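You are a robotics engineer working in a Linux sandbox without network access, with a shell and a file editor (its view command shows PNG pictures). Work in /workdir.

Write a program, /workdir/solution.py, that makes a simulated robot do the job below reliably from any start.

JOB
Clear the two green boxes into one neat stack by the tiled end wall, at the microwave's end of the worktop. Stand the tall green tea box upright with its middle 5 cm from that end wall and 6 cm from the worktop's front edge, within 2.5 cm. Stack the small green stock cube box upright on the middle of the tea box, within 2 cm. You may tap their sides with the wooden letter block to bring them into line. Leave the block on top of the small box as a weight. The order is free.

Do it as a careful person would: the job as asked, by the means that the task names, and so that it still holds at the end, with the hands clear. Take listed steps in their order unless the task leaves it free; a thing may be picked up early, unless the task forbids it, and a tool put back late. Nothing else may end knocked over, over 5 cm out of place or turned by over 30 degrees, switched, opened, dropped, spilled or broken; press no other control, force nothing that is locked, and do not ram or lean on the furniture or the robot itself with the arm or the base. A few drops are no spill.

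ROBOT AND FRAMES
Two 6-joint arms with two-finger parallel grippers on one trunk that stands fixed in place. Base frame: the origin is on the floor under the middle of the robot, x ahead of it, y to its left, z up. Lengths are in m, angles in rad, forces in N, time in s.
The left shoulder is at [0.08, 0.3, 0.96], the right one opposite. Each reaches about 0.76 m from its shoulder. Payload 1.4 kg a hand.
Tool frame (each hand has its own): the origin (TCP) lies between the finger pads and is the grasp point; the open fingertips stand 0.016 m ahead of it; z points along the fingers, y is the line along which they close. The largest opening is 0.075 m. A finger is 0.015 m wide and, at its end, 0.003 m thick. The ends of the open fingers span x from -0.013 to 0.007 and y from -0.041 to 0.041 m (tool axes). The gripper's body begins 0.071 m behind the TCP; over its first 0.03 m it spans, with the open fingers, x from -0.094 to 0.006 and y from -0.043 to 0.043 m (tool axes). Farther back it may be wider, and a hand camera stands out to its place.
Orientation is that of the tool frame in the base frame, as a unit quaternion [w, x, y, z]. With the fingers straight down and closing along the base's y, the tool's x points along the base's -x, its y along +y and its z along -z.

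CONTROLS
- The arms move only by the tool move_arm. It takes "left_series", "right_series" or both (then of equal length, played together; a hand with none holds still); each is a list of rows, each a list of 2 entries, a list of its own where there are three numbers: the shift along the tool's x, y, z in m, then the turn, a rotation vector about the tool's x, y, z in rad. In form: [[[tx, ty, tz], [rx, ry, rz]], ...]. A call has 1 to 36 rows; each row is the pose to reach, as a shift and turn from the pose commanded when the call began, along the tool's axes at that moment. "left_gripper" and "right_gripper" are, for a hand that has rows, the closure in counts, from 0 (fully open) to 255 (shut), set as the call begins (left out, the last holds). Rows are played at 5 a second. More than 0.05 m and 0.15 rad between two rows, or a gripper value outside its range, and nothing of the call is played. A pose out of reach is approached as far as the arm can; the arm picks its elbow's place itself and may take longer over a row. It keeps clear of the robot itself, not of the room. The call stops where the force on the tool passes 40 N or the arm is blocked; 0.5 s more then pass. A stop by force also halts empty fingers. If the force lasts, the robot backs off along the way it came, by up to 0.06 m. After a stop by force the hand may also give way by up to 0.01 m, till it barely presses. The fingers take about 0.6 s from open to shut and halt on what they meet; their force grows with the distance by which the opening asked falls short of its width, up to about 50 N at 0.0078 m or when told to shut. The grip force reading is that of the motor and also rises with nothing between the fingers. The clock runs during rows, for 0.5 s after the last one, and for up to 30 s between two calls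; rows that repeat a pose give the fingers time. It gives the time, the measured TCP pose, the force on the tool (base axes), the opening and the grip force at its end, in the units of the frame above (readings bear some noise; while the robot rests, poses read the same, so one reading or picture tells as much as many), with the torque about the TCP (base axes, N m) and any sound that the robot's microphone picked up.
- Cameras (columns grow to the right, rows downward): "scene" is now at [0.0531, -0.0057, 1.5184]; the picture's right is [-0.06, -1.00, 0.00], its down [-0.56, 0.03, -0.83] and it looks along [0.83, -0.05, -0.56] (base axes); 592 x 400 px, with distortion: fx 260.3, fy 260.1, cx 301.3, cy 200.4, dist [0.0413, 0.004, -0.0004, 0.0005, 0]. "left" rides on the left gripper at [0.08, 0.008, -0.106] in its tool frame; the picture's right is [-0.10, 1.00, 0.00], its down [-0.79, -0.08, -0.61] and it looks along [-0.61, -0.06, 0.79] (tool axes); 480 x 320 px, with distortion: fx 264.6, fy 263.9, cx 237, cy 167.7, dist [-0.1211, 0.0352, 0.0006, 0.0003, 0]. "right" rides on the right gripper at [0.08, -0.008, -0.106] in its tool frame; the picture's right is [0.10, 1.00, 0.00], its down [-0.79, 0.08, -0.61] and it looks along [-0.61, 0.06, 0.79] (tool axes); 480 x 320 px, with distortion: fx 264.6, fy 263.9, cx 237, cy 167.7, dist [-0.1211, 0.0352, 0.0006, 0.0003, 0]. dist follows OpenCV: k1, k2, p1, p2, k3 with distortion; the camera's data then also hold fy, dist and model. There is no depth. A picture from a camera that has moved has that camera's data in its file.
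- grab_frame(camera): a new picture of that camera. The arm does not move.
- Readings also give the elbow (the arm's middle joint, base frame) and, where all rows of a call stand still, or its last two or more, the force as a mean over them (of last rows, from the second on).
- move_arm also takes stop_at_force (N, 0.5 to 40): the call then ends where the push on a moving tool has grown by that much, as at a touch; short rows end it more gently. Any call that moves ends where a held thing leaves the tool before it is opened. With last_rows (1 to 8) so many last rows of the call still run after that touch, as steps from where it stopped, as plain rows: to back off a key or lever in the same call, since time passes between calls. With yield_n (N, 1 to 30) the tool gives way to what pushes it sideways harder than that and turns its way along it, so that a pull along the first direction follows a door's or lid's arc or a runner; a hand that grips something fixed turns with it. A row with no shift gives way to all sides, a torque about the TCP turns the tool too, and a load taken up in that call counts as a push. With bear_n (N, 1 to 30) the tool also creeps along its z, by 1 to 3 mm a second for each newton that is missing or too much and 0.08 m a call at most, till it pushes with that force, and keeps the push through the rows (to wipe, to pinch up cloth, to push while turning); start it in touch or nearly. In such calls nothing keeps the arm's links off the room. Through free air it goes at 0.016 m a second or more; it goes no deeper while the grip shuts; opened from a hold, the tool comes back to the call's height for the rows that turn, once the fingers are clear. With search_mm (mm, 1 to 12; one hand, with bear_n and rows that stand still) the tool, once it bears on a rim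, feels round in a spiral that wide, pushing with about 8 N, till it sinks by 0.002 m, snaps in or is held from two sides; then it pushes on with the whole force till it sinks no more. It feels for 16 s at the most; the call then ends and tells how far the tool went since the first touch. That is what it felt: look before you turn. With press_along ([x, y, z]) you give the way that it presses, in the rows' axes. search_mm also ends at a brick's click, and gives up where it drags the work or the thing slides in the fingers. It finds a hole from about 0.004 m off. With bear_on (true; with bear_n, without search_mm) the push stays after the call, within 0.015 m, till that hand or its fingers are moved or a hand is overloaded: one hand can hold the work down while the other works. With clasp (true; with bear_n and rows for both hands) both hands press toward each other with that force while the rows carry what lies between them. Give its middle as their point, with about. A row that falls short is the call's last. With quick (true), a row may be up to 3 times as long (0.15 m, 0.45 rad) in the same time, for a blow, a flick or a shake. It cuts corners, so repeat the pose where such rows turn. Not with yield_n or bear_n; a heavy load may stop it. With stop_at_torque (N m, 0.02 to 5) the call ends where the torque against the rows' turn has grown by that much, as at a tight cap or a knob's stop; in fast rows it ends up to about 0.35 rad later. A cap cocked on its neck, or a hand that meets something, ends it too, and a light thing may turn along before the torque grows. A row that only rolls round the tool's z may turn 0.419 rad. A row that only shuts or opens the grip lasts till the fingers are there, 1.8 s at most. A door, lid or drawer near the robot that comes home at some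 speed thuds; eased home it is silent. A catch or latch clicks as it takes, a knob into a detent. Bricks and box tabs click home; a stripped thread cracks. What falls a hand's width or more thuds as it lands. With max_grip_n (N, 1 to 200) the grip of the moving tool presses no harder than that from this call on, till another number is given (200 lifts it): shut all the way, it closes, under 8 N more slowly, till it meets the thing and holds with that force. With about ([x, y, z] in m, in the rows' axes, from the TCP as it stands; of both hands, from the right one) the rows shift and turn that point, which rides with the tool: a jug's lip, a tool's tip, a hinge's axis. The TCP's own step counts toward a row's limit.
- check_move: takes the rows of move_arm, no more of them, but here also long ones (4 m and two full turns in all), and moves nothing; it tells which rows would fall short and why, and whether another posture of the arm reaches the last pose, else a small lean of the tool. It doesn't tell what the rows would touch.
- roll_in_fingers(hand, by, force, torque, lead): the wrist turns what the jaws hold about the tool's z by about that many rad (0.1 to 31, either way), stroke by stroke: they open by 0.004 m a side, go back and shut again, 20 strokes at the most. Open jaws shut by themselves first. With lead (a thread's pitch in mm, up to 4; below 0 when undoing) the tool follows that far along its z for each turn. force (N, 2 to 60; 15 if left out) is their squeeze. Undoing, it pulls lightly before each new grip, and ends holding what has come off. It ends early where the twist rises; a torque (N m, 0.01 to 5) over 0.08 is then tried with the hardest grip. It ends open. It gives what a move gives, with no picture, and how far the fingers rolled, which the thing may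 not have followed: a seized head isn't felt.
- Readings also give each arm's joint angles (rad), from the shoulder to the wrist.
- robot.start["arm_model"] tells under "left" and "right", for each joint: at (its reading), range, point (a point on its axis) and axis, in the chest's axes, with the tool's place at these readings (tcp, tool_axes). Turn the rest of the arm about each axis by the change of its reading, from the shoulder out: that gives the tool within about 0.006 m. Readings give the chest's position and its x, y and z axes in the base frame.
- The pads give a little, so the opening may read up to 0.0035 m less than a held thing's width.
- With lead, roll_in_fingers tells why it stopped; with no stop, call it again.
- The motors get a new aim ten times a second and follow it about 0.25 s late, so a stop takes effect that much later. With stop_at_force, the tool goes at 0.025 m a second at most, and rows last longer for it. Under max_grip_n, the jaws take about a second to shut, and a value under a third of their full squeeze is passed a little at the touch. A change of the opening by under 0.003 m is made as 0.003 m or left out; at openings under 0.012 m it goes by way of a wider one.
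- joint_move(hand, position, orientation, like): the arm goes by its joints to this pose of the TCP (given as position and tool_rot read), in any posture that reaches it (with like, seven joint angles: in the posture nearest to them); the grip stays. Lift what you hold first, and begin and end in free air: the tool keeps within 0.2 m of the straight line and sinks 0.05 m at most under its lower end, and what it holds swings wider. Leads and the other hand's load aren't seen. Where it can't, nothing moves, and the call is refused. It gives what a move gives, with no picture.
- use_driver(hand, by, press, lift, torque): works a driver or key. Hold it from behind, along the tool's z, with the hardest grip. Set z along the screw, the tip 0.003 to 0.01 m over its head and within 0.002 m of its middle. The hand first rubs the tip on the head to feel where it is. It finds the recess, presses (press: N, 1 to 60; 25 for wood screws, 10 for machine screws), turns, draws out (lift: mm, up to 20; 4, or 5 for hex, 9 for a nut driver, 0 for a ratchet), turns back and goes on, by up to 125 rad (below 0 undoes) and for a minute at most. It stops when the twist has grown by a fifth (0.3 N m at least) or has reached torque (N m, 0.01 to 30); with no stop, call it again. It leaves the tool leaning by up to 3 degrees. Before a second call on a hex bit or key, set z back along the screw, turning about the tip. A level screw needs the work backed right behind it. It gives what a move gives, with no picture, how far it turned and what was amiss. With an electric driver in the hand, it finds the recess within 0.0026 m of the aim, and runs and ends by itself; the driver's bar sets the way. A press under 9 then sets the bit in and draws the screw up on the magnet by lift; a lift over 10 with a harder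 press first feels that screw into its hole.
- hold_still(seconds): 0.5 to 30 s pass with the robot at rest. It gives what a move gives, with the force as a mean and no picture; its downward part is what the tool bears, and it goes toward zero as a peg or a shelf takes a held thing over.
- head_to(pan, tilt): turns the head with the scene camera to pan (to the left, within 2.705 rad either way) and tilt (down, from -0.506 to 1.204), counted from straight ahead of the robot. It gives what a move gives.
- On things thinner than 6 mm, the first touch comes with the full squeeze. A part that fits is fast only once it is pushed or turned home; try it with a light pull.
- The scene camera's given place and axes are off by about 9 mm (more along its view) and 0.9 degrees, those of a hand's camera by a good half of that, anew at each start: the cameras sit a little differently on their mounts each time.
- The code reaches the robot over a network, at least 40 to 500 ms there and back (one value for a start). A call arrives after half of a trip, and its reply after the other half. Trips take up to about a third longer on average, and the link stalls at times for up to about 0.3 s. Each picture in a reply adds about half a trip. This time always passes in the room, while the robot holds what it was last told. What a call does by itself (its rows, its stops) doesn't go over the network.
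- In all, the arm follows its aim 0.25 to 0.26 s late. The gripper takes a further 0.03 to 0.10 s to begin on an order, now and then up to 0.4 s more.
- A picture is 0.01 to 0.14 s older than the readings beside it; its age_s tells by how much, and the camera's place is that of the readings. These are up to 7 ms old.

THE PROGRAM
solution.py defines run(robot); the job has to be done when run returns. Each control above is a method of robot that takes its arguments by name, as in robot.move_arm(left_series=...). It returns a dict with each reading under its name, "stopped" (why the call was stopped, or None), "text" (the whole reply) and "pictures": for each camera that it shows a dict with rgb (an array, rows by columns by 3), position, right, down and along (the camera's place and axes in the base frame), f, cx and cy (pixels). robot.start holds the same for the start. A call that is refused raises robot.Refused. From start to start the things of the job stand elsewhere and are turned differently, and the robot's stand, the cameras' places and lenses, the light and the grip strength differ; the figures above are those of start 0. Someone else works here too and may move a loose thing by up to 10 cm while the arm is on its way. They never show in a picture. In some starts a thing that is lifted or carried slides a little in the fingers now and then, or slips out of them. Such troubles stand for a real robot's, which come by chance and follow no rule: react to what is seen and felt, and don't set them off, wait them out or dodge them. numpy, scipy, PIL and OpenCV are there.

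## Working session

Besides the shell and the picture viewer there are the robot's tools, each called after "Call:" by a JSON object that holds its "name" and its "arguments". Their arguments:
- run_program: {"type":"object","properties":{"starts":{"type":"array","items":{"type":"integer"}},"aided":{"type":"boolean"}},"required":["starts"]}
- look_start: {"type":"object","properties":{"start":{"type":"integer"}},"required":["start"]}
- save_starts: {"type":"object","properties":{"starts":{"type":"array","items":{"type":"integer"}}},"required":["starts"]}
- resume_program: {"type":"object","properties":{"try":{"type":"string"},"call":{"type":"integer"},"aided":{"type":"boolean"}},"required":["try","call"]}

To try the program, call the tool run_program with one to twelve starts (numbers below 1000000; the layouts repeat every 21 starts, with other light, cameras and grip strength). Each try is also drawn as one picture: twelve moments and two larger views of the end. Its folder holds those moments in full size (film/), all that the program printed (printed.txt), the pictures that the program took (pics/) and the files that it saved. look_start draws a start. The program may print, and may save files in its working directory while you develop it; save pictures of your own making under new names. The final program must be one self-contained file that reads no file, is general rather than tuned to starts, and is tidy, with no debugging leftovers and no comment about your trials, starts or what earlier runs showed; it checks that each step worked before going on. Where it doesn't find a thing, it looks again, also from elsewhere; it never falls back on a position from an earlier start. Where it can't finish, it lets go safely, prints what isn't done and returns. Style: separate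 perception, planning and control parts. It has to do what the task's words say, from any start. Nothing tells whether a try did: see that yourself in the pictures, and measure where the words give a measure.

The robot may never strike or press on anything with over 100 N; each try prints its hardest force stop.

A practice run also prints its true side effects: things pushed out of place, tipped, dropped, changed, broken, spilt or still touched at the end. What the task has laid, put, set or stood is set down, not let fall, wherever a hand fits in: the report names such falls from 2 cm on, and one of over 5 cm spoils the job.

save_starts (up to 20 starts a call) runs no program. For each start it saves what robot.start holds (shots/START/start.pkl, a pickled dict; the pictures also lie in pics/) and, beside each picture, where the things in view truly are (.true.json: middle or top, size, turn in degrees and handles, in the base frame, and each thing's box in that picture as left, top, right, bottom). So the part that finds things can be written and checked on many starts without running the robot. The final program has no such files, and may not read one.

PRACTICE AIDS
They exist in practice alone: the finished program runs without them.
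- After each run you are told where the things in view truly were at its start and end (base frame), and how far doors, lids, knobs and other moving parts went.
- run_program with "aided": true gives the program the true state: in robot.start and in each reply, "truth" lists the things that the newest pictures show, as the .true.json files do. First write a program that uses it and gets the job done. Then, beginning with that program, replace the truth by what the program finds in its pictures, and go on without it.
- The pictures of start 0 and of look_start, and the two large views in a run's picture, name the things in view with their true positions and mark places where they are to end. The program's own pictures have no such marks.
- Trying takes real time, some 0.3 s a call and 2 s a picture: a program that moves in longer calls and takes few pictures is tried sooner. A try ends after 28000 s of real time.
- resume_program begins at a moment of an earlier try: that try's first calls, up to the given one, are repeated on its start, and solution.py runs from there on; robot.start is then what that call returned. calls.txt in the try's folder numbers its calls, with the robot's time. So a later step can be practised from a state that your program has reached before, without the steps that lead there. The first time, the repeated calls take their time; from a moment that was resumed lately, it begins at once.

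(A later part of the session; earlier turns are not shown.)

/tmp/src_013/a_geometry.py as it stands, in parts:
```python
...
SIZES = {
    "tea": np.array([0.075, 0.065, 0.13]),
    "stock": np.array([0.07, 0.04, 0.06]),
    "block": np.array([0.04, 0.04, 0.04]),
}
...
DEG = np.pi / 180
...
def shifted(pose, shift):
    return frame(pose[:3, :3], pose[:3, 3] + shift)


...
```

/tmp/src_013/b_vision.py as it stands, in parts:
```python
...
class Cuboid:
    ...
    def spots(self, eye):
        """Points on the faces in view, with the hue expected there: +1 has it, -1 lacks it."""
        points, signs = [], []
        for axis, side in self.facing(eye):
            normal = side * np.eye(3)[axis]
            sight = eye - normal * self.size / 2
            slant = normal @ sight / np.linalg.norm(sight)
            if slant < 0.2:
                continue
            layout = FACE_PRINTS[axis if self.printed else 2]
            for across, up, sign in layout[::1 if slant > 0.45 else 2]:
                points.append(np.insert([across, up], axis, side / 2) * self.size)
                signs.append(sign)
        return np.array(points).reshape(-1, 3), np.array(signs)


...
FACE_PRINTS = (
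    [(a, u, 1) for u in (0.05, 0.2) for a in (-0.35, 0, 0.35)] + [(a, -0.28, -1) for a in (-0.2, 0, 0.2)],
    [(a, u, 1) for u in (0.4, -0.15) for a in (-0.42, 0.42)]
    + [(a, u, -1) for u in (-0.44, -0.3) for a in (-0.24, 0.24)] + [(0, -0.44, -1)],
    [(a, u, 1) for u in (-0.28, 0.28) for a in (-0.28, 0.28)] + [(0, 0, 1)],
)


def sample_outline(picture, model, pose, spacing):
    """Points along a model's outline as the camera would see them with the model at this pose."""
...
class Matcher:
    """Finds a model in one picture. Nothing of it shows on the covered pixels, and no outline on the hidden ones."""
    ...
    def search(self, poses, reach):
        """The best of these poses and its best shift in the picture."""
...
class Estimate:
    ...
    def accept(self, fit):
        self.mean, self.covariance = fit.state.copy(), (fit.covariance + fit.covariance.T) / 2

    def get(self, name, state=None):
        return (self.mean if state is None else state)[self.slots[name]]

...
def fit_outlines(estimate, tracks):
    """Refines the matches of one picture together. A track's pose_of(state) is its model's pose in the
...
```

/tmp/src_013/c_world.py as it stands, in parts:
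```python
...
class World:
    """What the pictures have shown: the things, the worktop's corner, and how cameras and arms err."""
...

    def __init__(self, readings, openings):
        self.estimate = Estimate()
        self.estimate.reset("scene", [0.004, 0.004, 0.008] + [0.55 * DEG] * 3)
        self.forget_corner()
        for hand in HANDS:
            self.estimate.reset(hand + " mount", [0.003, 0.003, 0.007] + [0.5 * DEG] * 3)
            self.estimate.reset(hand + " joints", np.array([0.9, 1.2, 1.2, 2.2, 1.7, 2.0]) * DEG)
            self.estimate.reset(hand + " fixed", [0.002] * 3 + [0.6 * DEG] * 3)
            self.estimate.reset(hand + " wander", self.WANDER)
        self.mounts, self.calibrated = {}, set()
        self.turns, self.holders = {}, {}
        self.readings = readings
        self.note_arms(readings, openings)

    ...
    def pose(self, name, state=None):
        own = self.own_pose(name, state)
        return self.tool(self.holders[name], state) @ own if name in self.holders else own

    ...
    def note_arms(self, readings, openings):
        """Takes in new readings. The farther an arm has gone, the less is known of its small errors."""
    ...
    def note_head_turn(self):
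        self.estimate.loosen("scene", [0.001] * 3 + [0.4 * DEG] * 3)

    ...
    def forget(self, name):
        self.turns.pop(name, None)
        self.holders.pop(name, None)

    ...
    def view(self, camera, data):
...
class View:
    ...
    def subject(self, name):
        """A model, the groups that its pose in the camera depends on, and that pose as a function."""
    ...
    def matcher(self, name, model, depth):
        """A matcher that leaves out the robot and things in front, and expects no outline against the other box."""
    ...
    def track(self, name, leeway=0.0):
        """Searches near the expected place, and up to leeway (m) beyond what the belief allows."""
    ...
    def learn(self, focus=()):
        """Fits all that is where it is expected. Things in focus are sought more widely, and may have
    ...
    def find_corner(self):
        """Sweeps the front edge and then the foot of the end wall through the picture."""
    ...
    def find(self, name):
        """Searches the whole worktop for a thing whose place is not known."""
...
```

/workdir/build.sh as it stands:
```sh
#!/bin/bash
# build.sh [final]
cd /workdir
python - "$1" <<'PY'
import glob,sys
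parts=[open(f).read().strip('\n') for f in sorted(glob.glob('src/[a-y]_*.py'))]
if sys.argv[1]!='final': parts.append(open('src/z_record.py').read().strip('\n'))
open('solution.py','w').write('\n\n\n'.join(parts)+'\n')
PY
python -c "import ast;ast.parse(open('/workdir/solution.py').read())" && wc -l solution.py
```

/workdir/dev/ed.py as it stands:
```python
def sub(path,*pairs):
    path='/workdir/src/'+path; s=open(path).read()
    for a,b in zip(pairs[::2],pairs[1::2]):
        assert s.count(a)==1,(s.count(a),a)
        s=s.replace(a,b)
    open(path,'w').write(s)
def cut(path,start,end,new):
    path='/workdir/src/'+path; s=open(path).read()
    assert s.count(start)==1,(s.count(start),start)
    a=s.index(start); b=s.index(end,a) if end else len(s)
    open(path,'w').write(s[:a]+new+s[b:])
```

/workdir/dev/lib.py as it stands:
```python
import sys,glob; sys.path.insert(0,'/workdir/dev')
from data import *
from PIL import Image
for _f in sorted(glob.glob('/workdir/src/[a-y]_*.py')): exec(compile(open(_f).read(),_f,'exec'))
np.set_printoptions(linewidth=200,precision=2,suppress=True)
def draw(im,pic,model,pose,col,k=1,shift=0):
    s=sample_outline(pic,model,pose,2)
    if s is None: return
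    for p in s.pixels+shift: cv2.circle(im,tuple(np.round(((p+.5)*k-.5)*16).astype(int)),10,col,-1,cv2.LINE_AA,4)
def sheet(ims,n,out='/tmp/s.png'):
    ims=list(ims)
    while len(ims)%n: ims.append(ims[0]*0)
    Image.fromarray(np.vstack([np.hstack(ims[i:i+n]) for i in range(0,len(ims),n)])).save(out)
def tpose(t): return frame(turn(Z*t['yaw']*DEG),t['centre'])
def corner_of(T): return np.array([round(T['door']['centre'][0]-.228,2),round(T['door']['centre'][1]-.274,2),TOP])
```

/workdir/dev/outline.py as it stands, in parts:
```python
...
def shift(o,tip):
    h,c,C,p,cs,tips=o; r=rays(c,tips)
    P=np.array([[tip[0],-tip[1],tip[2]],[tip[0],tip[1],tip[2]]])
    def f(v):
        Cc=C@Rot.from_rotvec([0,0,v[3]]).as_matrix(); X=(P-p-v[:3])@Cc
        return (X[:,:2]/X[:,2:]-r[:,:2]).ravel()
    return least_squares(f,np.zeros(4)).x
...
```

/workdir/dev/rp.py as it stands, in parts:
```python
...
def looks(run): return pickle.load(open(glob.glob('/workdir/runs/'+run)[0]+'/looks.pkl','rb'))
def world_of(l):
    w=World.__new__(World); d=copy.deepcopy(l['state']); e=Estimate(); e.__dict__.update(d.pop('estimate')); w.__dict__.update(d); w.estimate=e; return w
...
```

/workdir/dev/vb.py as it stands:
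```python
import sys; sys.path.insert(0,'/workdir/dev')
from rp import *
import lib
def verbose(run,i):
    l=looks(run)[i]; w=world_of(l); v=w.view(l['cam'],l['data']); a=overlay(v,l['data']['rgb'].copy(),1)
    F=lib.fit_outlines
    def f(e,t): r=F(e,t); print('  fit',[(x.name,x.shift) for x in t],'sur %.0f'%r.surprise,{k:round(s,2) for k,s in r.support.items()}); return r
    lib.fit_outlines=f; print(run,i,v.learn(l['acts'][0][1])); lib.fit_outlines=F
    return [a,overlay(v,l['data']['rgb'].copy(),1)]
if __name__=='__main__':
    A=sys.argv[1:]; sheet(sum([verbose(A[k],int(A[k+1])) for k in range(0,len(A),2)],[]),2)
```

```bash
cd /workdir/dev && cat rp.py && python3 vb.py 013_start16 3 013_start16 5 013_start16 8
```

```text
from lib import *
import copy
def looks(run): return pickle.load(open(glob.glob('/workdir/runs/'+run)[0]+'/looks.pkl','rb'))
def world_of(l):
    w=World.__new__(World); d=copy.deepcopy(l['state']); e=Estimate(); e.__dict__.update(d.pop('estimate')); w.__dict__.update(d); w.estimate=e; return w
def overlay(v,rgb,k=1,mask=None):
    im=cv2.resize(rgb,None,fx=k,fy=k,interpolation=cv2.INTER_CUBIC)
    if mask is not None:
        m=cv2.resize(mask,None,fx=k,fy=k,interpolation=cv2.INTER_NEAREST); cs,_=cv2.findContours(m,cv2.RETR_LIST,cv2.CHAIN_APPROX_NONE); cv2.drawContours(im,cs,-1,(0,255,255),1)
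    for n in ['edge','wall']+list(v.world.turns):
        m,_,po=v.subject(n); draw(im,v.picture,m,po(None),(255,0,255),k)
    return im
def probe(v,name,leeway=.012):
    F=World.FOUND; World.FOUND=-9; sc=[]; S=Matcher.search
    def s(self,*a): r=S(self,*a); sc.append(r); return r
    Matcher.search=s; t=v.track(name,leeway); Matcher.search=S; World.FOUND=F
    if t is None: return name+': no track'
    f=fit_outlines(v.estimate,[t]); return '%s: score %.2f shift %s support %.2f surprise %.0f'%(name,sc[0].score,t.shift,f.support[name],f.surprise)
def crop(im,v,name,k,half=60):
    c=v.picture.project(v.subject(name)[2](None)[None,:3,3])[0]; c=np.clip(c,half,(v.picture.width-half,v.picture.height-half)).astype(int)
    return im[(c[1]-half)*k:(c[1]+half)*k,(c[0]-half)*k:(c[0]+half)*k]
  fit [('edge', array([-3,  2]))] sur 0 {'edge': np.float64(1.0)}
  fit [('block', array([-17,  -1]))] sur 15 {'block': np.float64(0.49)}
  fit [('edge', array([-3,  2])), ('block', array([-17,  -1])), ('wall', array([  1, -11]))] sur 22 {'edge': np.float64(1.0), 'block': np.float64(0.49), 'wall': np.float64(0.55)}
  fit [('edge', array([-3,  2])), ('block', array([-17,  -1])), ('wall', array([  1, -11]))] sur 6 {'edge': np.float64(1.0), 'block': np.float64(0.82), 'wall': np.float64(0.81)}
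013_start16 3 {'wall', 'block', 'edge'}
  fit [('edge', array([ 1, -1]))] sur 0 {'edge': np.float64(1.0)}
  fit [('block', array([-21,  -2]))] sur 21 {'block': np.float64(0.46)}
  fit [('edge', array([ 1, -1])), ('block', array([-21,  -2])), ('wall', array([-5, -7]))] sur 23 {'edge': np.float64(1.0), 'block': np.float64(0.43), 'wall': np.float64(0.53)}
  fit [('edge', array([ 1, -1])), ('block', array([-21,  -2])), ('wall', array([-5, -7]))] sur 7 {'edge': np.float64(1.0), 'block': np.float64(0.66), 'wall': np.float64(0.79)}
  fit [('edge', array([ 1, -1])), ('wall', array([-5, -7]))] sur 0 {'edge': np.float64(1.0), 'wall': np.float64(0.68)}
013_start16 5 {'wall', 'edge'}
  fit [('edge', array([-3,  1]))] sur 0 {'edge': np.float64(1.0)}
  fit [('block', array([-18,  -8]))] sur 21 {'block': np.float64(0.84)}
  fit [('edge', array([-3,  1])), ('block', array([-18,  -8])), ('tea', array([-3, -2])), ('stock', array([-2, -4])), ('wall', array([-1,  0]))] sur 44 {'edge': np.float64(1.0), 'block': np.float64(0.92), 'tea': np.float64(1.0), 'stock': np.float64(0.78), 'wall': np.float64(0.75)}
  fit [('edge', array([-3,  1])), ('block', array([-18,  -8])), ('tea', array([-3, -2])), ('stock', array([-2, -4])), ('wall', array([-1,  0]))] sur 44 {'edge': np.float64(1.0), 'block': np.float64(0.76), 'tea': np.float64(1.0), 'stock': np.float64(0.78), 'wall': np.float64(0.75)}
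  fit [('edge', array([-3,  1])), ('block', array([-18,  -8])), ('tea', array([-3, -2])), ('stock', array([-2, -4]))] sur 45 {'edge': np.float64(1.0), 'block': np.float64(0.74), 'tea': np.float64(1.0), 'stock': np.float64(0.78)}
  fit [('edge', array([-3,  1])), ('tea', array([-3, -2])), ('stock', array([-2, -4]))] sur 42 {'edge': np.float64(1.0), 'tea': np.float64(1.0), 'stock': np.float64(0.78)}
  fit [('edge', array([-3,  1])), ('tea', array([-3, -2]))] sur 15 {'edge': np.float64(1.0), 'tea': np.float64(1.0)}
013_start16 8 {'tea', 'edge'}
```

View /tmp/s.png

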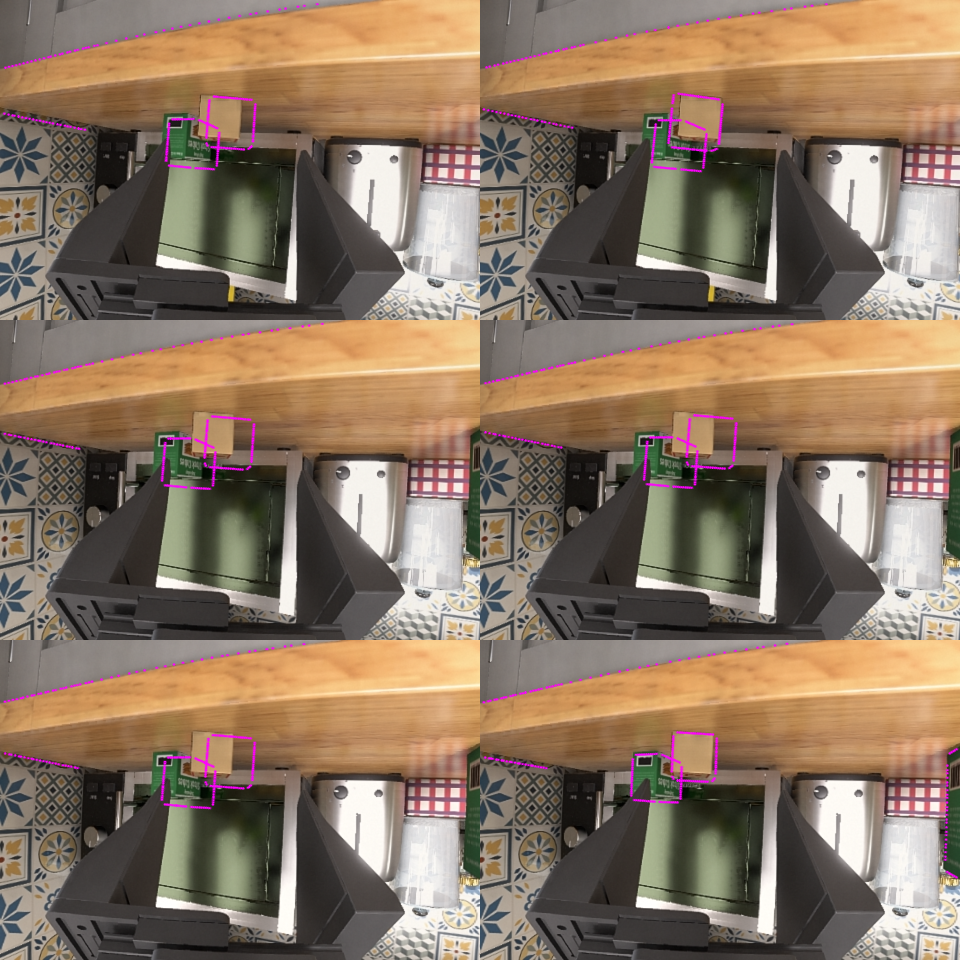

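```bash
cd /workdir/dev && cat > t_prior.py <<'EOF'
from rp import *
np.set_printoptions(linewidth=200,precision=1,suppress=True)
rows={}
for d in sorted(glob.glob('/workdir/runs/01[1-3]_*')):
    L=pickle.load(open(d+'/looks.pkl','rb')); w=world_of(L[-1]); e=w.estimate
    k=np.array([1e3]*3+[1/DEG]*3)
    print(d[-11:],'scene',e.get('scene')*k,'rj',e.get('right joints')/DEG,'rf',e.get('right fixed')*k,'rm',e.get('right mount')*k)
    for g,kk in (('scene',k),('right joints',1/DEG),('right fixed',k),('right mount',k),('left joints',1/DEG),('left mount',k)): rows.setdefault(g,[]).append(e.get(g)*kk)
for g,v in rows.items(): v=np.array(v); print(g,'mean',v.mean(0),'sd',v.std(0))
EOF
python3 t_prior.py; cat t_looks.py
```

```text
/011_start1 scene [ 10.9  -2.4 -11.2   0.4  -0.3  -0.4] rj [-0.   0.6 -0.3  1.2 -1.   0.5] rf [-3.2  1.1 -2.1  0.  -0.6 -0. ] rm [-3.4 -1.5  2.8  0.5 -0.1  0. ]
011_start12 scene [-8.9  1.  -4.4 -0.6  0.4  1. ] rj [-0.3  0.6 -1.1  1.  -1.3  0.7] rf [ 0.2 -4.2 -1.8 -0.8 -0.4  0.4] rm [4.  1.3 1.9 0.4 0.7 0.7]
011_start17 scene [ -4.5   2.3 -12.4   0.1   0.8  -0.4] rj [-0.3  0.5 -0.2 -1.2  0.6  1.2] rf [-0.2 -1.3 -0.6 -0.6 -0.1  0.2] rm [ 3.8 -3.1 -7.9  0.7  0.5  0.1]
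/011_start2 scene [-5.5 -2.4 -6.1  0.8 -0.1 -0.8] rj [-0.3  0.8 -0.8  0.7 -1.4 -1.4] rf [-1.1 -2.  -2.9 -0.5 -0.4  0. ] rm [ 0.5  0.8  8.1  0.2  0.4 -0.4]
/011_start5 scene [  3.5 -13.  -15.8  -1.1   0.2  -0.1] rj [-0.4  1.2 -0.1  0.3  1.2 -1.6] rf [-2.  -0.8  3.3 -0.   0.6 -0.1] rm [-4.  -0.6 -6.8  1.2  0.2  0.1]
/011_start6 scene [  5.7   4.9 -11.8   0.7  -0.1   0.4] rj [-0.   0.7 -0.2  0.8 -0.3  0.3] rf [-2.2  0.6 -2.8 -0.1 -0.3 -0. ] rm [ 1.  -0.3  1.7 -0.1  0.1  0.1]
/012_start1 scene [  2.4  -2.4 -13.8   0.4   0.2  -0.5] rj [ 0.3  0.5 -0.2  0.8 -0.4  0.7] rf [-1.1  0.9 -2.6 -0.3 -0.3 -0. ] rm [-3.7 -1.1  2.8  0.7 -0.   0. ]
012_start10 scene [ 0.4  3.  -0.5  0.2  1.2 -0.1] rj [ 0.5  0.8 -0.2  2.8  0.3 -1.7] rf [-2.3 -0.1 -2.   0.1 -0.4 -0.1] rm [ 3.6  8.6  3.9  0.1  0.2 -0.1]
012_start11 scene [-4.8  0.2 -2.3  1.3  0.1 -0.5] rj [ 0.3  0.5 -0.9 -0.2  0.3 -2.1] rf [-0.  -1.2 -2.7 -0.2 -0.4 -0.1] rm [ 5.3 -2.4 -3.4  0.7  0.4 -0. ]
012_start17 scene [ -1.3  -0.2 -13.7  -0.2   0.6  -0.5] rj [ 0.   0.6 -0.7 -0.5  0.7  1.5] rf [ 0.5 -2.3 -1.5 -0.7 -0.4  0.3] rm [ 3.6 -3.1 -8.   0.7  0.6  0.1]
/012_start5 scene [  8.4  -2.2 -18.1  -0.6  -0.2  -0. ] rj [-0.2  1.3 -1.2  3.   0.9 -1.4] rf [-1.3  1.4  1.7 -0.1 -0.6 -0.2] rm [-3.6 -1.9 -7.1  0.5  0.1  0.1]
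/012_start7 scene [-6.2 -0.9 -3.  -0.3  0.  -0.5] rj [ 0.3 -0.7  0.2 -0.5  1.4 -0.8] rf [ 2.3 -3.2 -2.5 -0.6 -0.8  0.1] rm [-0.7  2.3 -1.9  0.2  0.1  0.2]
/012_start8 scene [-2.4 -2.6  8.7 -0.5 -0.2 -1. ] rj [ 1.2  0.6 -0.6  1.1  2.8  0.2] rf [-1.6 -1.2 -0.1 -0.2 -0.2  0.1] rm [ 0.9  2.  -7.1  0.3  0.3  0. ]
/012_start9 scene [  0.9  -6.7 -12.1  -0.1   0.2  -0.6] rj [ 0.3  0.6 -0.6  2.3  1.6 -4. ] rf [-0.2  0.2 -0.5 -0.2 -0.2 -0.4] rm [-3.6  4.   1.3  0.3  0.2  0.3]
013_start13 scene [-5.1 -4.1 20.8 -0.4  0.7 -0.7] rj [-0.   1.  -0.8  1.5 -0.5 -3.3] rf [-2.1  0.6  0.1 -0.2 -0.2 -0.3] rm [-1.9 -0.8 -4.6  0.7  0.1 -0.2]
013_start14 scene [ 0.1 -3.9  4.2  0.2  0.2 -1.3] rj [ 0.6  0.9 -1.4 -1.8  1.7 -1. ] rf [-2.2 -1.  -1.8 -0.4 -0.5 -0. ] rm [ 7.8 -4.6 -0.7  0.7  0.4 -0.1]
013_start15 scene [-8.6  4.7 -1.4 -0.3  1.   1.6] rj [-0.4  0.7 -0.8  1.7 -0.8  3.7] rf [-0.1 -1.3 -1.5 -0.2 -0.2  0.4] rm [-0.2  4.6  6.5  0.4  0.2 -0.2]
013_start16 scene [  2.6  -9.7 -11.2   0.3   0.5   0.2] rj [ 1.2  0.2 -0.5 -0.   1.8  0.9] rf [ 1.9  1.3 -3.2 -0.2 -0.6 -0.1] rm [ 0.7 -0.6 -7.6  0.4  0.4  0. ]
013_start18 scene [-3.2 -9.6  7.2  0.8  0.6  0. ] rj [ 0.6  0.  -0.5 -2.3  1.6  3. ] rf [ 1.1 -0.5 -3.7 -0.  -0.2  0.3] rm [ 4.9 -0.7  5.   0.6  0.4 -0.2]
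013_start19 scene [-1.4 -0.5  3.5  0.4 -0.  -0.5] rj [ 1.   0.2 -0.5 -2.4  1.  -0.9] rf [ 0.6 -0.  -5.5  0.4 -0.4 -0.1] rm [ 0.9 -2.7  5.7  0.7 -0.  -0. ]
013_start20 scene [  2.4  -2.3 -11.7  -0.4  -0.2  -0.5] rj [ 0.   0.7 -0.7  1.6 -0.6  0.8] rf [-0.7 -0.8 -0.7 -0.1 -0.5  0.1] rm [ 0.1 -2.9 -0.1  0.6  0.1 -0.6]
/013_start3 scene [ 0.2 -3.6 -6.8 -0.3 -0.1 -0.7] rj [ 1.2  0.9 -0.6  3.4  2.1 -2.2] rf [-1.5 -0.6 -0.7 -0.2 -0.2 -0.2] rm [-1.1  0.5  4.8  0.6  0.2 -0.3]
/013_start5 scene [  2.2  -2.4 -21.7  -0.7   0.1  -0. ] rj [ 0.2  1.  -0.5  2.6  1.1 -1.3] rf [-3.6 -0.6  3.9 -0.  -0.3 -0.1] rm [-4.1 -1.7 -6.9  0.7  0.2  0. ]
/013_start7 scene [-6.4 -2.1 -2.1 -0.3 -0.3 -0.4] rj [ 0.6  0.2 -0.5 -0.7  1.4 -0.6] rf [ 1.1 -3.1 -5.1 -0.5 -0.4  0.2] rm [-0.8  2.5 -2.   0.3  0.2  0.2]
scene mean [-0.8 -2.3 -5.7 -0.   0.2 -0.3] sd [5.  4.2 9.6 0.6 0.4 0.6]
right joints mean [ 0.3  0.6 -0.6  0.6  0.6 -0.4] sd [0.5 0.4 0.4 1.6 1.1 1.8]
right fixed mean [-0.7 -0.7 -1.5 -0.2 -0.3  0. ] sd [1.5 1.4 2.2 0.3 0.3 0.2]
right mount mean [ 0.4 -0.1 -0.8  0.5  0.2 -0. ] sd [3.3 2.9 5.1 0.3 0.2 0.2]
left joints mean [ 0.   0.3 -0.2  0.3 -0.2  0.4] sd [0.6 1.4 1.5 2.5 1.3 1.7]
left mount mean [ 0.8 -0.2 -1.6  0.5  0.   0.1] sd [2.4 3.  5.7 0.3 0.3 0.2]
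"""Replays every recorded learn() on a focus; reports misses and changes of error."""
from rp import *
import sys,multiprocessing as mp
def one(d):
    L=looks(d.split('/')[-1]); out=[]
    for i,l in enumerate(L):
        if not l['acts'] or not l['acts'][0][1] or len(sys.argv)>2 and not eval(sys.argv[2]): continue
        w=world_of(l); focus=l['acts'][0][1]
        if not w.corner_found or not all(map(w.knows,focus)): continue
        def errs():
            r={}
            for n in focus:
                if n in l['fresh']:
                    p=w.pose(n); r[n]=np.append((p[:3,3]-l['T'][n]['centre'])*1e3,wrapped(math.atan2(p[1,0],p[0,0])/DEG-l['T'][n]['yaw'],90))
            return r
        e0=errs(); seen=w.view(l['cam'],l['data']).learn(focus); e1=errs()
        for n in e0: out.append((d[-11:],i,l['cam'],n,n in w.holders,n in seen,n in l['acts'][0][2],e0[n],e1[n]))
    return out
if __name__=='__main__':
    R=sum(mp.Pool(2).map(one,sorted(glob.glob('/workdir/runs/'+sys.argv[1]))),[])
    for r in R:
        there=np.linalg.norm(r[7][:3])<18; worse=np.linalg.norm(r[8][:3])-np.linalg.norm(r[7][:3])>5 or abs(r[8][3])-abs(r[7][3])>4
        if (there and not r[5] and (r[2]!='scene' or not r[4])) or worse or (r[5] and np.linalg.norm(r[8][:3])>16): print(*r[:7],r[7].round(),r[8].round())
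    for cam in (0,1):
      for n in SIZES:
        for held in (0,1):
            S=[r for r in R if r[3]==n and r[4]==held and (r[2]=='scene')==cam and np.linalg.norm(r[7][:3])<30]
            if S: print('scene' if cam else 'hand',n,'held' if held else '',len(S),'seen %.2f (was %.2f)'%(np.mean([r[5] for r in S]),np.mean([r[6] for r in S])),np.sqrt(np.mean([r[8]**2 for r in S],0)))
```

```bash
cd /workdir/dev && cat > t_first.py <<'EOF'
"""Replays each run's looks from scratch up to the first grip, with the present priors."""
from rp import *
import lib, multiprocessing as mp
def one(d):
    L=pickle.load(open(d+'/looks.pkl','rb')); s=L[0]['state']; w=World(s['readings'],s['openings']); out=[]; turned_=False
    F=lib.fit_outlines; last=[0]
    def f(e,t): r=F(e,t); last[0]=r.surprise; return r
    lib.fit_outlines=f
    for l in L[:14]:
        s=l['state']
        if s['holders']: break
        w.note_arms(s['readings'],s['openings'])
        if l['cam']=='scene' and not turned_: w.note_head_turn(); turned_=True
        v=w.view(l['cam'],l['data'])
        if l['cam']=='scene':
            if not w.corner_found: v.find_corner()
            seen=v.learn(list(w.turns))
            for n in SIZES:
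                if n not in seen: w.forget(n)
            for n in SIZES:
                if n not in seen: v.find(n)
        elif l['acts']:
            n=l['acts'][0][1][0]; p0=w.pose(n); seen=v.learn([n]); p=w.pose(n); t=l['T'][n]['centre']
            out.append('%s%s%.0f/%.0f s%.0f'%(n[0],'+' if n in seen else '-',np.linalg.norm(p0[:3,3]-t)*1e3,np.linalg.norm((p-p0)[:3,3])*1e3,last[0]))
    lib.fit_outlines=F
    return d[-11:]+' '+' | '.join(out)
if __name__=='__main__':
    for r in mp.Pool(2).map(one,sorted(glob.glob('/workdir/runs/'+sys.argv[1]))): print(r)
EOF
python3 t_first.py '01[23]_*' > /tmp/a.txt; cat /tmp/a.txt; cd .. ; python3 - <<'EOF'
import sys; sys.path.insert(0,'dev')
from ed import *
sub('src/c_world.py','[0.004, 0.004, 0.008] + [0.55 * DEG] * 3','[0.006, 0.006, 0.012] + [0.65 * DEG] * 3','[0.002] * 3 + [0.6 * DEG] * 3','[0.003] * 3 + [0.6 * DEG] * 3')
EOF
./build.sh; cd dev; python3 t_first.py '01[23]_*'
```

```text
1764 solution.pymultiprocessing.pool.RemoteTraceback: 
"""
Traceback (most recent call last):
  File "/workdir/dev/t_first.py", line 23, in one
    n=l['acts'][0][1][0]; p0=w.pose(n); seen=v.learn([n]); p=w.pose(n); t=l['T'][n]['centre']
      ~~~~~~~~~~~~~~~^^^
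IndexError: list index out of range
"""

The above exception was the direct cause of the following exception:

Traceback (most recent call last):
  File "/workdir/dev/t_first.py", line 28, in <module>
    for r in mp.Pool(2).map(one,sorted(glob.glob('/workdir/runs/'+sys.argv[1]))): print(r)
             ~~~~~~~~~~~~~~^^^^^^^^^^^^^^^^^^^^^^^^^^^^^^^^^^^^^^^^^^^^^^^^^^^^^
IndexError: list index out of range
Traceback (most recent call last):
  File "<stdin>", line 3, in <module>
  File "/workdir/dev/ed.py", line 2, in sub
    path='/workdir/src/'+path; s=open(path).read()
                                 ~~~~^^^^^^
FileNotFoundError: [Errno 2] No such file or directory: '/workdir/src/src/c_world.py'
multiprocessing.pool.RemoteTraceback: 
"""
Traceback (most recent call last):
  File "/workdir/dev/t_first.py", line 23, in one
    n=l['acts'][0][1][0]; p0=w.pose(n); seen=v.learn([n]); p=w.pose(n); t=l['T'][n]['centre']
      ~~~~~~~~~~~~~~~^^^
IndexError: list index out of range
"""

The above exception was the direct cause of the following exception:

Traceback (most recent call last):
  File "/workdir/dev/t_first.py", line 28, in <module>
    for r in mp.Pool(2).map(one,sorted(glob.glob('/workdir/runs/'+sys.argv[1]))): print(r)
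             ~~~~~~~~~~~~~~^^^^^^^^^^^^^^^^^^^^^^^^^^^^^^^^^^^^^^^^^^^^^^^^^^^^^
IndexError: list index out of range
```

```bash
cd /workdir/dev && sed -i "s/elif l\['acts'\]:/elif l['acts'] and l['acts'][0][1] and w.knows(l['acts'][0][1][0]):/" t_first.py && python3 t_first.py '01[23]_*' ; cd .. ; python3 - <<'EOF'
import sys; sys.path.insert(0,'dev')
from ed import *
sub('c_world.py','[0.004, 0.004, 0.008] + [0.55 * DEG] * 3','[0.006, 0.006, 0.012] + [0.65 * DEG] * 3','[0.002] * 3 + [0.6 * DEG] * 3','[0.003] * 3 + [0.6 * DEG] * 3')
EOF
./build.sh; cd dev; python3 t_first.py '01[23]_*'
```

```text
/012_start1 s+12/6 s10 | s+6/1 s6 | s+5/0 s0 | s+5/0 s0
012_start10 s+7/4 s13 | s+3/1 s3 | s+3/1 s1 | s+2/0 s1
012_start11 s+14/8 s9 | s-89/1 s6 | s-101/0 s2 | s+4/3 s9 | s+1/1 s2 | s+1/0 s0 | s+0/1 s1
012_start17 s+17/5 s14 | s-82/1 s3 | s-82/0 s2 | s+13/0 s4 | s+14/1 s4 | s+13/0 s4 | s+13/0 s2 | s+13/0 s1
/012_start5 s+16/7 s12 | s+9/1 s6 | s+8/1 s2 | s+8/1 s5 | s+7/1 s2
/012_start7 s+6/1 s3 | s+7/0 s4 | s+7/0 s0 | s+7/0 s1 | s+7/0 s1
/012_start8 s+10/6 s3 | s+5/1 s8 | s+4/1 s6 | s+4/1 s3 | s+4/0 s0
/012_start9 s+2/1 s10 | s+3/0 s4 | s+3/0 s6 | s+3/0 s2 | s+3/0 s2
013_start13 s+6/2 s5 | s+4/0 s6 | s+4/1 s3 | s+4/0 s2 | s+4/0 s2
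013_start14 s+16/21 s9 | s+17/23 s7 | s+24/1 s2 | s+23/1 s1 | s+24/0 s2 | s+24/1 s2
013_start15 s+4/3 s16 | s+3/0 s1 | s+4/0 s2 | s+3/0 s1 | s+3/0 s1
013_start16 b+21/25 s6 | b-21/0 s0 | b-21/0 s0 | b+20/24 s7 | b-32/0 s0 | b+20/27 s24 | b-89/2 s4 | b-91/4 s8
013_start18 s+12/11 s15 | s+3/1 s5 | s+3/1 s18 | s+4/0 s7 | s+4/1 s2 | s+5/1 s3
013_start19 s+6/9 s2 | s+48/51 s19 | s+9/2 s2 | s+9/1 s2 | s+10/1 s1 | s+11/0 s1 | s+11/1 s1
013_start20 s+5/2 s3 | s+4/0 s1 | s+4/0 s1 | s+4/1 s1 | s+3/0 s0
/013_start3 s+3/2 s7 | s+5/0 s1 | s+5/0 s1 | s+5/0 s2 | s+5/0 s1
/013_start5 s+6/1 s12 | s+8/0 s1 | s+7/0 s2 | s+7/0 s2 | s+7/0 s2
/013_start7 s+5/1 s1 | s+6/0 s4 | s-62/0 s4 | s-62/0 s4 | s+8/1 s3 | s+7/0 s3
1764 solution.py
/012_start1 s+12/4 s3 | s+8/0 s2 | s+8/0 s0 | s+8/0 s0
012_start10 s+7/4 s13 | s+3/1 s3 | s+2/1 s1 | s+2/0 s1
012_start11 s+15/8 s9 | s-89/1 s6 | s-101/0 s2 | s+5/3 s9 | s+3/0 s2 | s+3/0 s0 | s+2/1 s1
012_start17 s+15/5 s13 | s-81/1 s2 | s-81/0 s1 | s+13/0 s4 | s+13/1 s4 | s+12/0 s4 | s+12/0 s2 | s+12/0 s2
/012_start5 s+15/7 s14 | s+8/1 s3 | s+8/1 s2 | s+7/1 s4 | s+7/1 s2
/012_start7 s+6/1 s2 | s+7/0 s4 | s+7/0 s0 | s+7/0 s1 | s+7/0 s1
/012_start8 s+10/6 s3 | s+5/1 s8 | s+4/0 s6 | s+5/1 s3 | s+4/0 s0
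/012_start9 s+3/1 s10 | s+4/0 s3 | s+4/0 s6 | s+5/0 s3 | s+5/0 s2
013_start13 s+9/4 s6 | s+5/0 s5 | s+5/1 s4 | s+5/0 s0 | s+4/0 s3
013_start14 s+16/7 s1 | s+13/0 s2 | s+13/1 s2 | s+13/1 s3 | s+14/0 s1 | s+14/1 s1
013_start15 s+6/4 s17 | s+3/0 s1 | s+4/0 s2 | s+3/0 s1 | s+3/0 s1
013_start16 b+21/24 s5 | b-22/0 s0 | b-21/0 s0 | b-21/0 s0 | b-21/0 s0 | b+21/27 s20 | b-89/5 s9 | b-91/1 s2
013_start18 s+13/11 s15 | s+3/1 s5 | s+3/1 s18 | s+4/0 s6 | s+4/1 s2 | s+4/1 s3
013_start19 s+6/7 s4 | s-50/3 s1 | s+8/2 s2 | s+8/1 s2 | s+9/1 s2 | s+10/0 s1 | s+11/1 s1
013_start20 s+2/1 s2 | s+2/0 s1 | s+2/0 s1 | s+2/0 s1 | s+2/0 s0
/013_start3 s+4/2 s7 | s+6/0 s1 | s+5/0 s1 | s+5/0 s2 | s+5/0 s1
/013_start5 s+7/1 s11 | s+8/0 s1 | s+8/0 s2 | s+8/0 s2 | s+8/0 s2
/013_start7 s+6/1 s1 | s+7/0 s4 | s-61/0 s4 | s-61/0 s4 | s+8/1 s3 | s+7/0 s3
```

```bash
cd /workdir/dev && cat > /tmp/v1.py <<'EOF'
import sys; sys.path.insert(0,'/workdir/dev')
from rp import *
L=looks('013_start16'); ims=[]
for i in (3,5,8):
    l=L[i]; w=world_of(l); v=w.view(l['cam'],l['data'])
    t=v.track('edge'); v.estimate.accept(fit_outlines(v.estimate,[t]))
    t=v.track('block',.012); k=5
    im=cv2.resize(l['data']['rgb'],None,fx=k,fy=k,interpolation=cv2.INTER_CUBIC)
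    s=sample_outline(v.picture,t.matcher.model,t.pose,3)
    for p in s.pixels+t.shift: cv2.circle(im,tuple(((p+.5)*k).astype(int)),2,(255,0,255),-1)
    print(t.pose[:3,3],v.subject('block')[2](None)[:3,3],t.shift,set(s.cues))
    ims.append(im[70*k:170*k,160*k:260*k])
sheet(ims,3)
EOF
python3 /tmp/v1.py
```

```text
[-0.01 -0.04  0.23] [-0.01 -0.04  0.25] [-17  -1] {np.str_('beige')}
[-0.01 -0.04  0.23] [-0.01 -0.04  0.24] [-21  -2] {np.str_('beige')}
[-0.01 -0.05  0.27] [-0.01 -0.04  0.25] [-18  -8] {np.str_('beige')}
```

View /tmp/s.png

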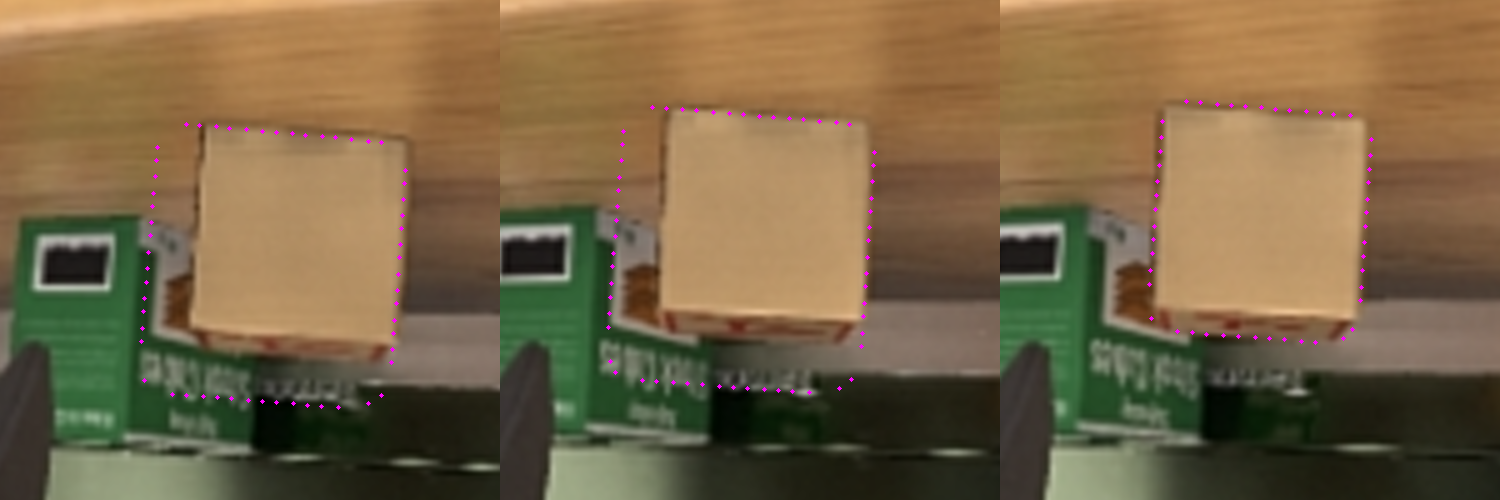

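```bash
cd /workdir/dev && cat > /tmp/v1.py <<'EOF'
import sys; sys.path.insert(0,'/workdir/dev')
from rp import *
L=looks('013_start16'); ims=[]
for i in (3,5,8):
    l=L[i]; w=world_of(l); v=w.view(l['cam'],l['data'])
    t=v.track('edge'); v.estimate.accept(fit_outlines(v.estimate,[t]))
    S=Matcher.search
    def s(self,poses,reach):
        print('n',len(poses),'reach',reach,'depths',sorted({round(p[2,3],3) for p in poses})); return S(self,poses,reach)
    Matcher.search=s; t=v.track('block',.012); Matcher.search=S
    pose=v.subject('block')[2](None); sight=pose[:3,3]/np.linalg.norm(pose[:3,3])
    print([(d,round(float(m.score),2),m.shift.tolist()) for d in range(-27,46,9) for m in [t.matcher.search([shifted(pose,sight*d/1e3)],40)]])
EOF
python3 /tmp/v1.py
```

```text
n 9 reach 57.033470053969545 depths [np.float64(0.213), np.float64(0.222), np.float64(0.23), np.float64(0.239), np.float64(0.247), np.float64(0.256), np.float64(0.264), np.float64(0.273), np.float64(0.282)]
[(-27, 0.84, [-15, -1]), (-18, 0.88, [-15, -1]), (-9, 0.84, [-16, -2]), (0, 0.74, [-13, -6]), (9, 0.85, [-11, -6]), (18, 0.86, [-11, -6]), (27, 0.88, [-12, -6]), (36, 0.82, [-12, -6]), (45, 0.75, [30, 3])]
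n 7 reach 40.89947870496158 depths [np.float64(0.22), np.float64(0.228), np.float64(0.236), np.float64(0.245), np.float64(0.253), np.float64(0.262), np.float64(0.27)]
[(-27, 0.84, [-20, -1]), (-18, 0.86, [-21, -2]), (-9, 0.77, [-22, -2]), (0, 0.73, [29, 1]), (9, 0.76, [-15, -7]), (18, 0.82, [-16, -7]), (27, 0.82, [-15, -7]), (36, 0.81, [-17, -8]), (45, 0.76, [-16, -8])]
n 7 reach 42.20548090098096 depths [np.float64(0.22), np.float64(0.228), np.float64(0.237), np.float64(0.245), np.float64(0.253), np.float64(0.262), np.float64(0.27)]
[(-27, 0.84, [-25, -3]), (-18, 0.86, [-24, -2]), (-9, 0.77, [-23, -2]), (0, 0.72, [27, 0]), (9, 0.74, [-17, -7]), (18, 0.82, [-18, -8]), (27, 0.86, [-18, -8]), (36, 0.85, [-18, -8]), (45, 0.8, [-18, -8])]
```

```bash
cd /workdir && python3 - <<'EOF'
import sys; sys.path.insert(0,'dev')
from ed import *
sub('b_vision.py','layout = FACE_PRINTS[axis if self.printed else 2]','layout = FACE_PRINTS[axis] if self.printed else BLOCK_FACE',
'''    [(a, u, 1) for u in (-0.28, 0.28) for a in (-0.28, 0.28)] + [(0, 0, 1)],
)
''','''    [(a, u, 1) for u in (-0.28, 0.28) for a in (-0.28, 0.28)] + [(0, 0, 1)],
)
BLOCK_FACE = [(a, u, 1) for u in (-0.39, 0, 0.39) for a in (-0.39, 0, 0.39)]
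''')
EOF
./build.sh; python3 /tmp/v1.py | grep -v '^n '; cd dev; python3 t_first.py '013_start16'; time python3 t_looks.py '01[23]_*' "'block' in l['acts'][0][1]" | tail -40
```

```text
1765 solution.py
[(-27, 0.78, [-15, -2]), (-18, 0.87, [-14, -2]), (-9, 0.83, [-16, -2]), (0, 0.74, [-13, -6]), (9, 0.85, [-11, -6]), (18, 0.86, [-11, -6]), (27, 0.88, [-12, -6]), (36, 0.82, [-12, -6]), (45, 0.75, [30, 3])]
[(-27, 0.8, [-20, -2]), (-18, 0.84, [-21, -2]), (-9, 0.75, [-21, -2]), (0, 0.73, [29, 1]), (9, 0.76, [-15, -7]), (18, 0.82, [-16, -7]), (27, 0.82, [-15, -7]), (36, 0.81, [-17, -8]), (45, 0.76, [-16, -8])]
[(-27, 0.82, [-24, -3]), (-18, 0.86, [-23, -2]), (-9, 0.75, [-23, -2]), (0, 0.72, [27, 0]), (9, 0.74, [-17, -7]), (18, 0.82, [-18, -8]), (27, 0.86, [-18, -8]), (36, 0.85, [-18, -8]), (45, 0.8, [-18, -8])]
013_start16 b+21/10 s24 | b+13/2 s13 | b+12/1 s15 | b+12/1 s7 | b+12/1 s10 | b+12/1 s2 | b-108/0 s4 | b-108/0 s3
013_start14 72 right block False True True [20.  1.  0.  0.] [20.  1. -0.  0.]
013_start14 73 scene block False True True [20.  1. -0.  0.] [18. -0. -0. -0.]
013_start14 74 right block False True True [18. -0. -0. -0.] [18. -0. -0. -0.]
013_start14 75 right block False True True [18. -0. -0. -0.] [19. -0. -0.  0.]
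013_start14 76 right block False True True [19. -0. -0.  0.] [19. -0. -0.  0.]
013_start14 77 right block False True True [19. -0. -0.  0.] [19. -0. -0.  0.]
013_start14 78 right block False True True [19. -0. -0.  0.] [19. -0. -0.  0.]
013_start14 79 right block True True True [18.  2.  1. -0.] [19.  1.  1.  0.]
013_start14 80 right block True True True [19. -4.  0. -0.] [19. -4.  0. -0.]
013_start14 81 right block True True True [19. -3.  2.  0.] [19. -3.  1.  0.]
013_start14 82 right block True True True [18. -2.  3.  0.] [17. -2.  2.  0.]
013_start14 83 scene block True True True [17. -2.  2.  0.] [26. -4. -8.  1.]
013_start14 84 right block True True True [17. -1.  2.  0.] [17. -1.  2.  0.]
013_start14 86 right block True True True [17. -0.  2.  0.] [17. -0.  2.  0.]
013_start14 88 right block False True True [19. -1.  1.  0.] [19. -2.  0.  0.]
013_start14 89 scene block False True True [19. -2.  0.  0.] [17. -3.  1.  0.]
013_start15 84 scene stock False False False [-2. -1.  0.  3.] [-2. -0.  0.  3.]
013_start16 4 scene tea False True True [-16.  12.  -0.  -1.] [-16.  12.  -0.  -1.]
013_start16 4 scene stock False True True [-11.  18.   0.  -2.] [-12.  16.   0.  -2.]
013_start16 4 scene block False True True [-30.   2.   0.  -8.] [-13.  16.   0.   2.]
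013_start16 7 scene tea False True True [-16.  12.  -0.  -1.] [-16.  11.  -0.  -1.]
013_start16 7 scene stock False True True [-11.  16.   0.  -2.] [-12.  15.   0.  -2.]
013_start16 7 scene block False True True [-13.  16.   0.   2.] [-13.  15.   0.   2.]
013_start16 10 scene tea False True True [-11.  12.  -0.  -2.] [-11.  12.  -0.  -2.]
013_start16 10 scene stock False True True [-7. 15. -0. -0.] [-7. 15. -0. -1.]
013_start16 10 scene block False True True [-9. 15.  0.  2.] [-9. 15.  0.  2.]
013_start16 11 right block False True True [-9. 15.  0.  2.] [-8. 15.  0.  2.]
013_start16 13 right block False True False [-17. 111.   0.   5.] [ 14. 106.   0.   3.]
013_start16 14 scene block False True True [-17. 111.   0.   5.] [-8. 16.  0.  2.]
013_start16 98 scene stock False False False [-0. 10. -1.  4.] [-0. 10. -1.  4.]
013_start19 96 scene stock False False False [5. 8. 0. 4.] [5. 8. 0. 4.]
013_start20 70 right block True False False [-7.  5. 15. -1.] [-7.  5. 15. -1.]
013_start20 71 right block True False False [-7.  5. 15. -1.] [-7.  5. 15. -1.]
013_start20 79 right block False False False [-1.  2.  0. -3.] [-1.  2.  0. -3.]
hand block  313 seen 0.99 (was 0.98) [7.11 4.48 0.2  2.18]
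hand block held 159 seen 0.97 (was 0.92) [7.65 4.54 2.69 0.69]
scene tea  201 seen 1.00 (was 1.00) [6.28 4.11 0.46 1.95]
scene stock  199 seen 0.97 (was 0.97) [6.98 4.62 0.3  2.07]
scene block  159 seen 1.00 (was 1.00) [6.63 4.23 0.26 1.79]
scene block held 36 seen 0.64 (was 0.47) [7.33 4.23 1.85 0.93]
real	1m31.651s
user	2m53.341s
sys	0m2.712s
```

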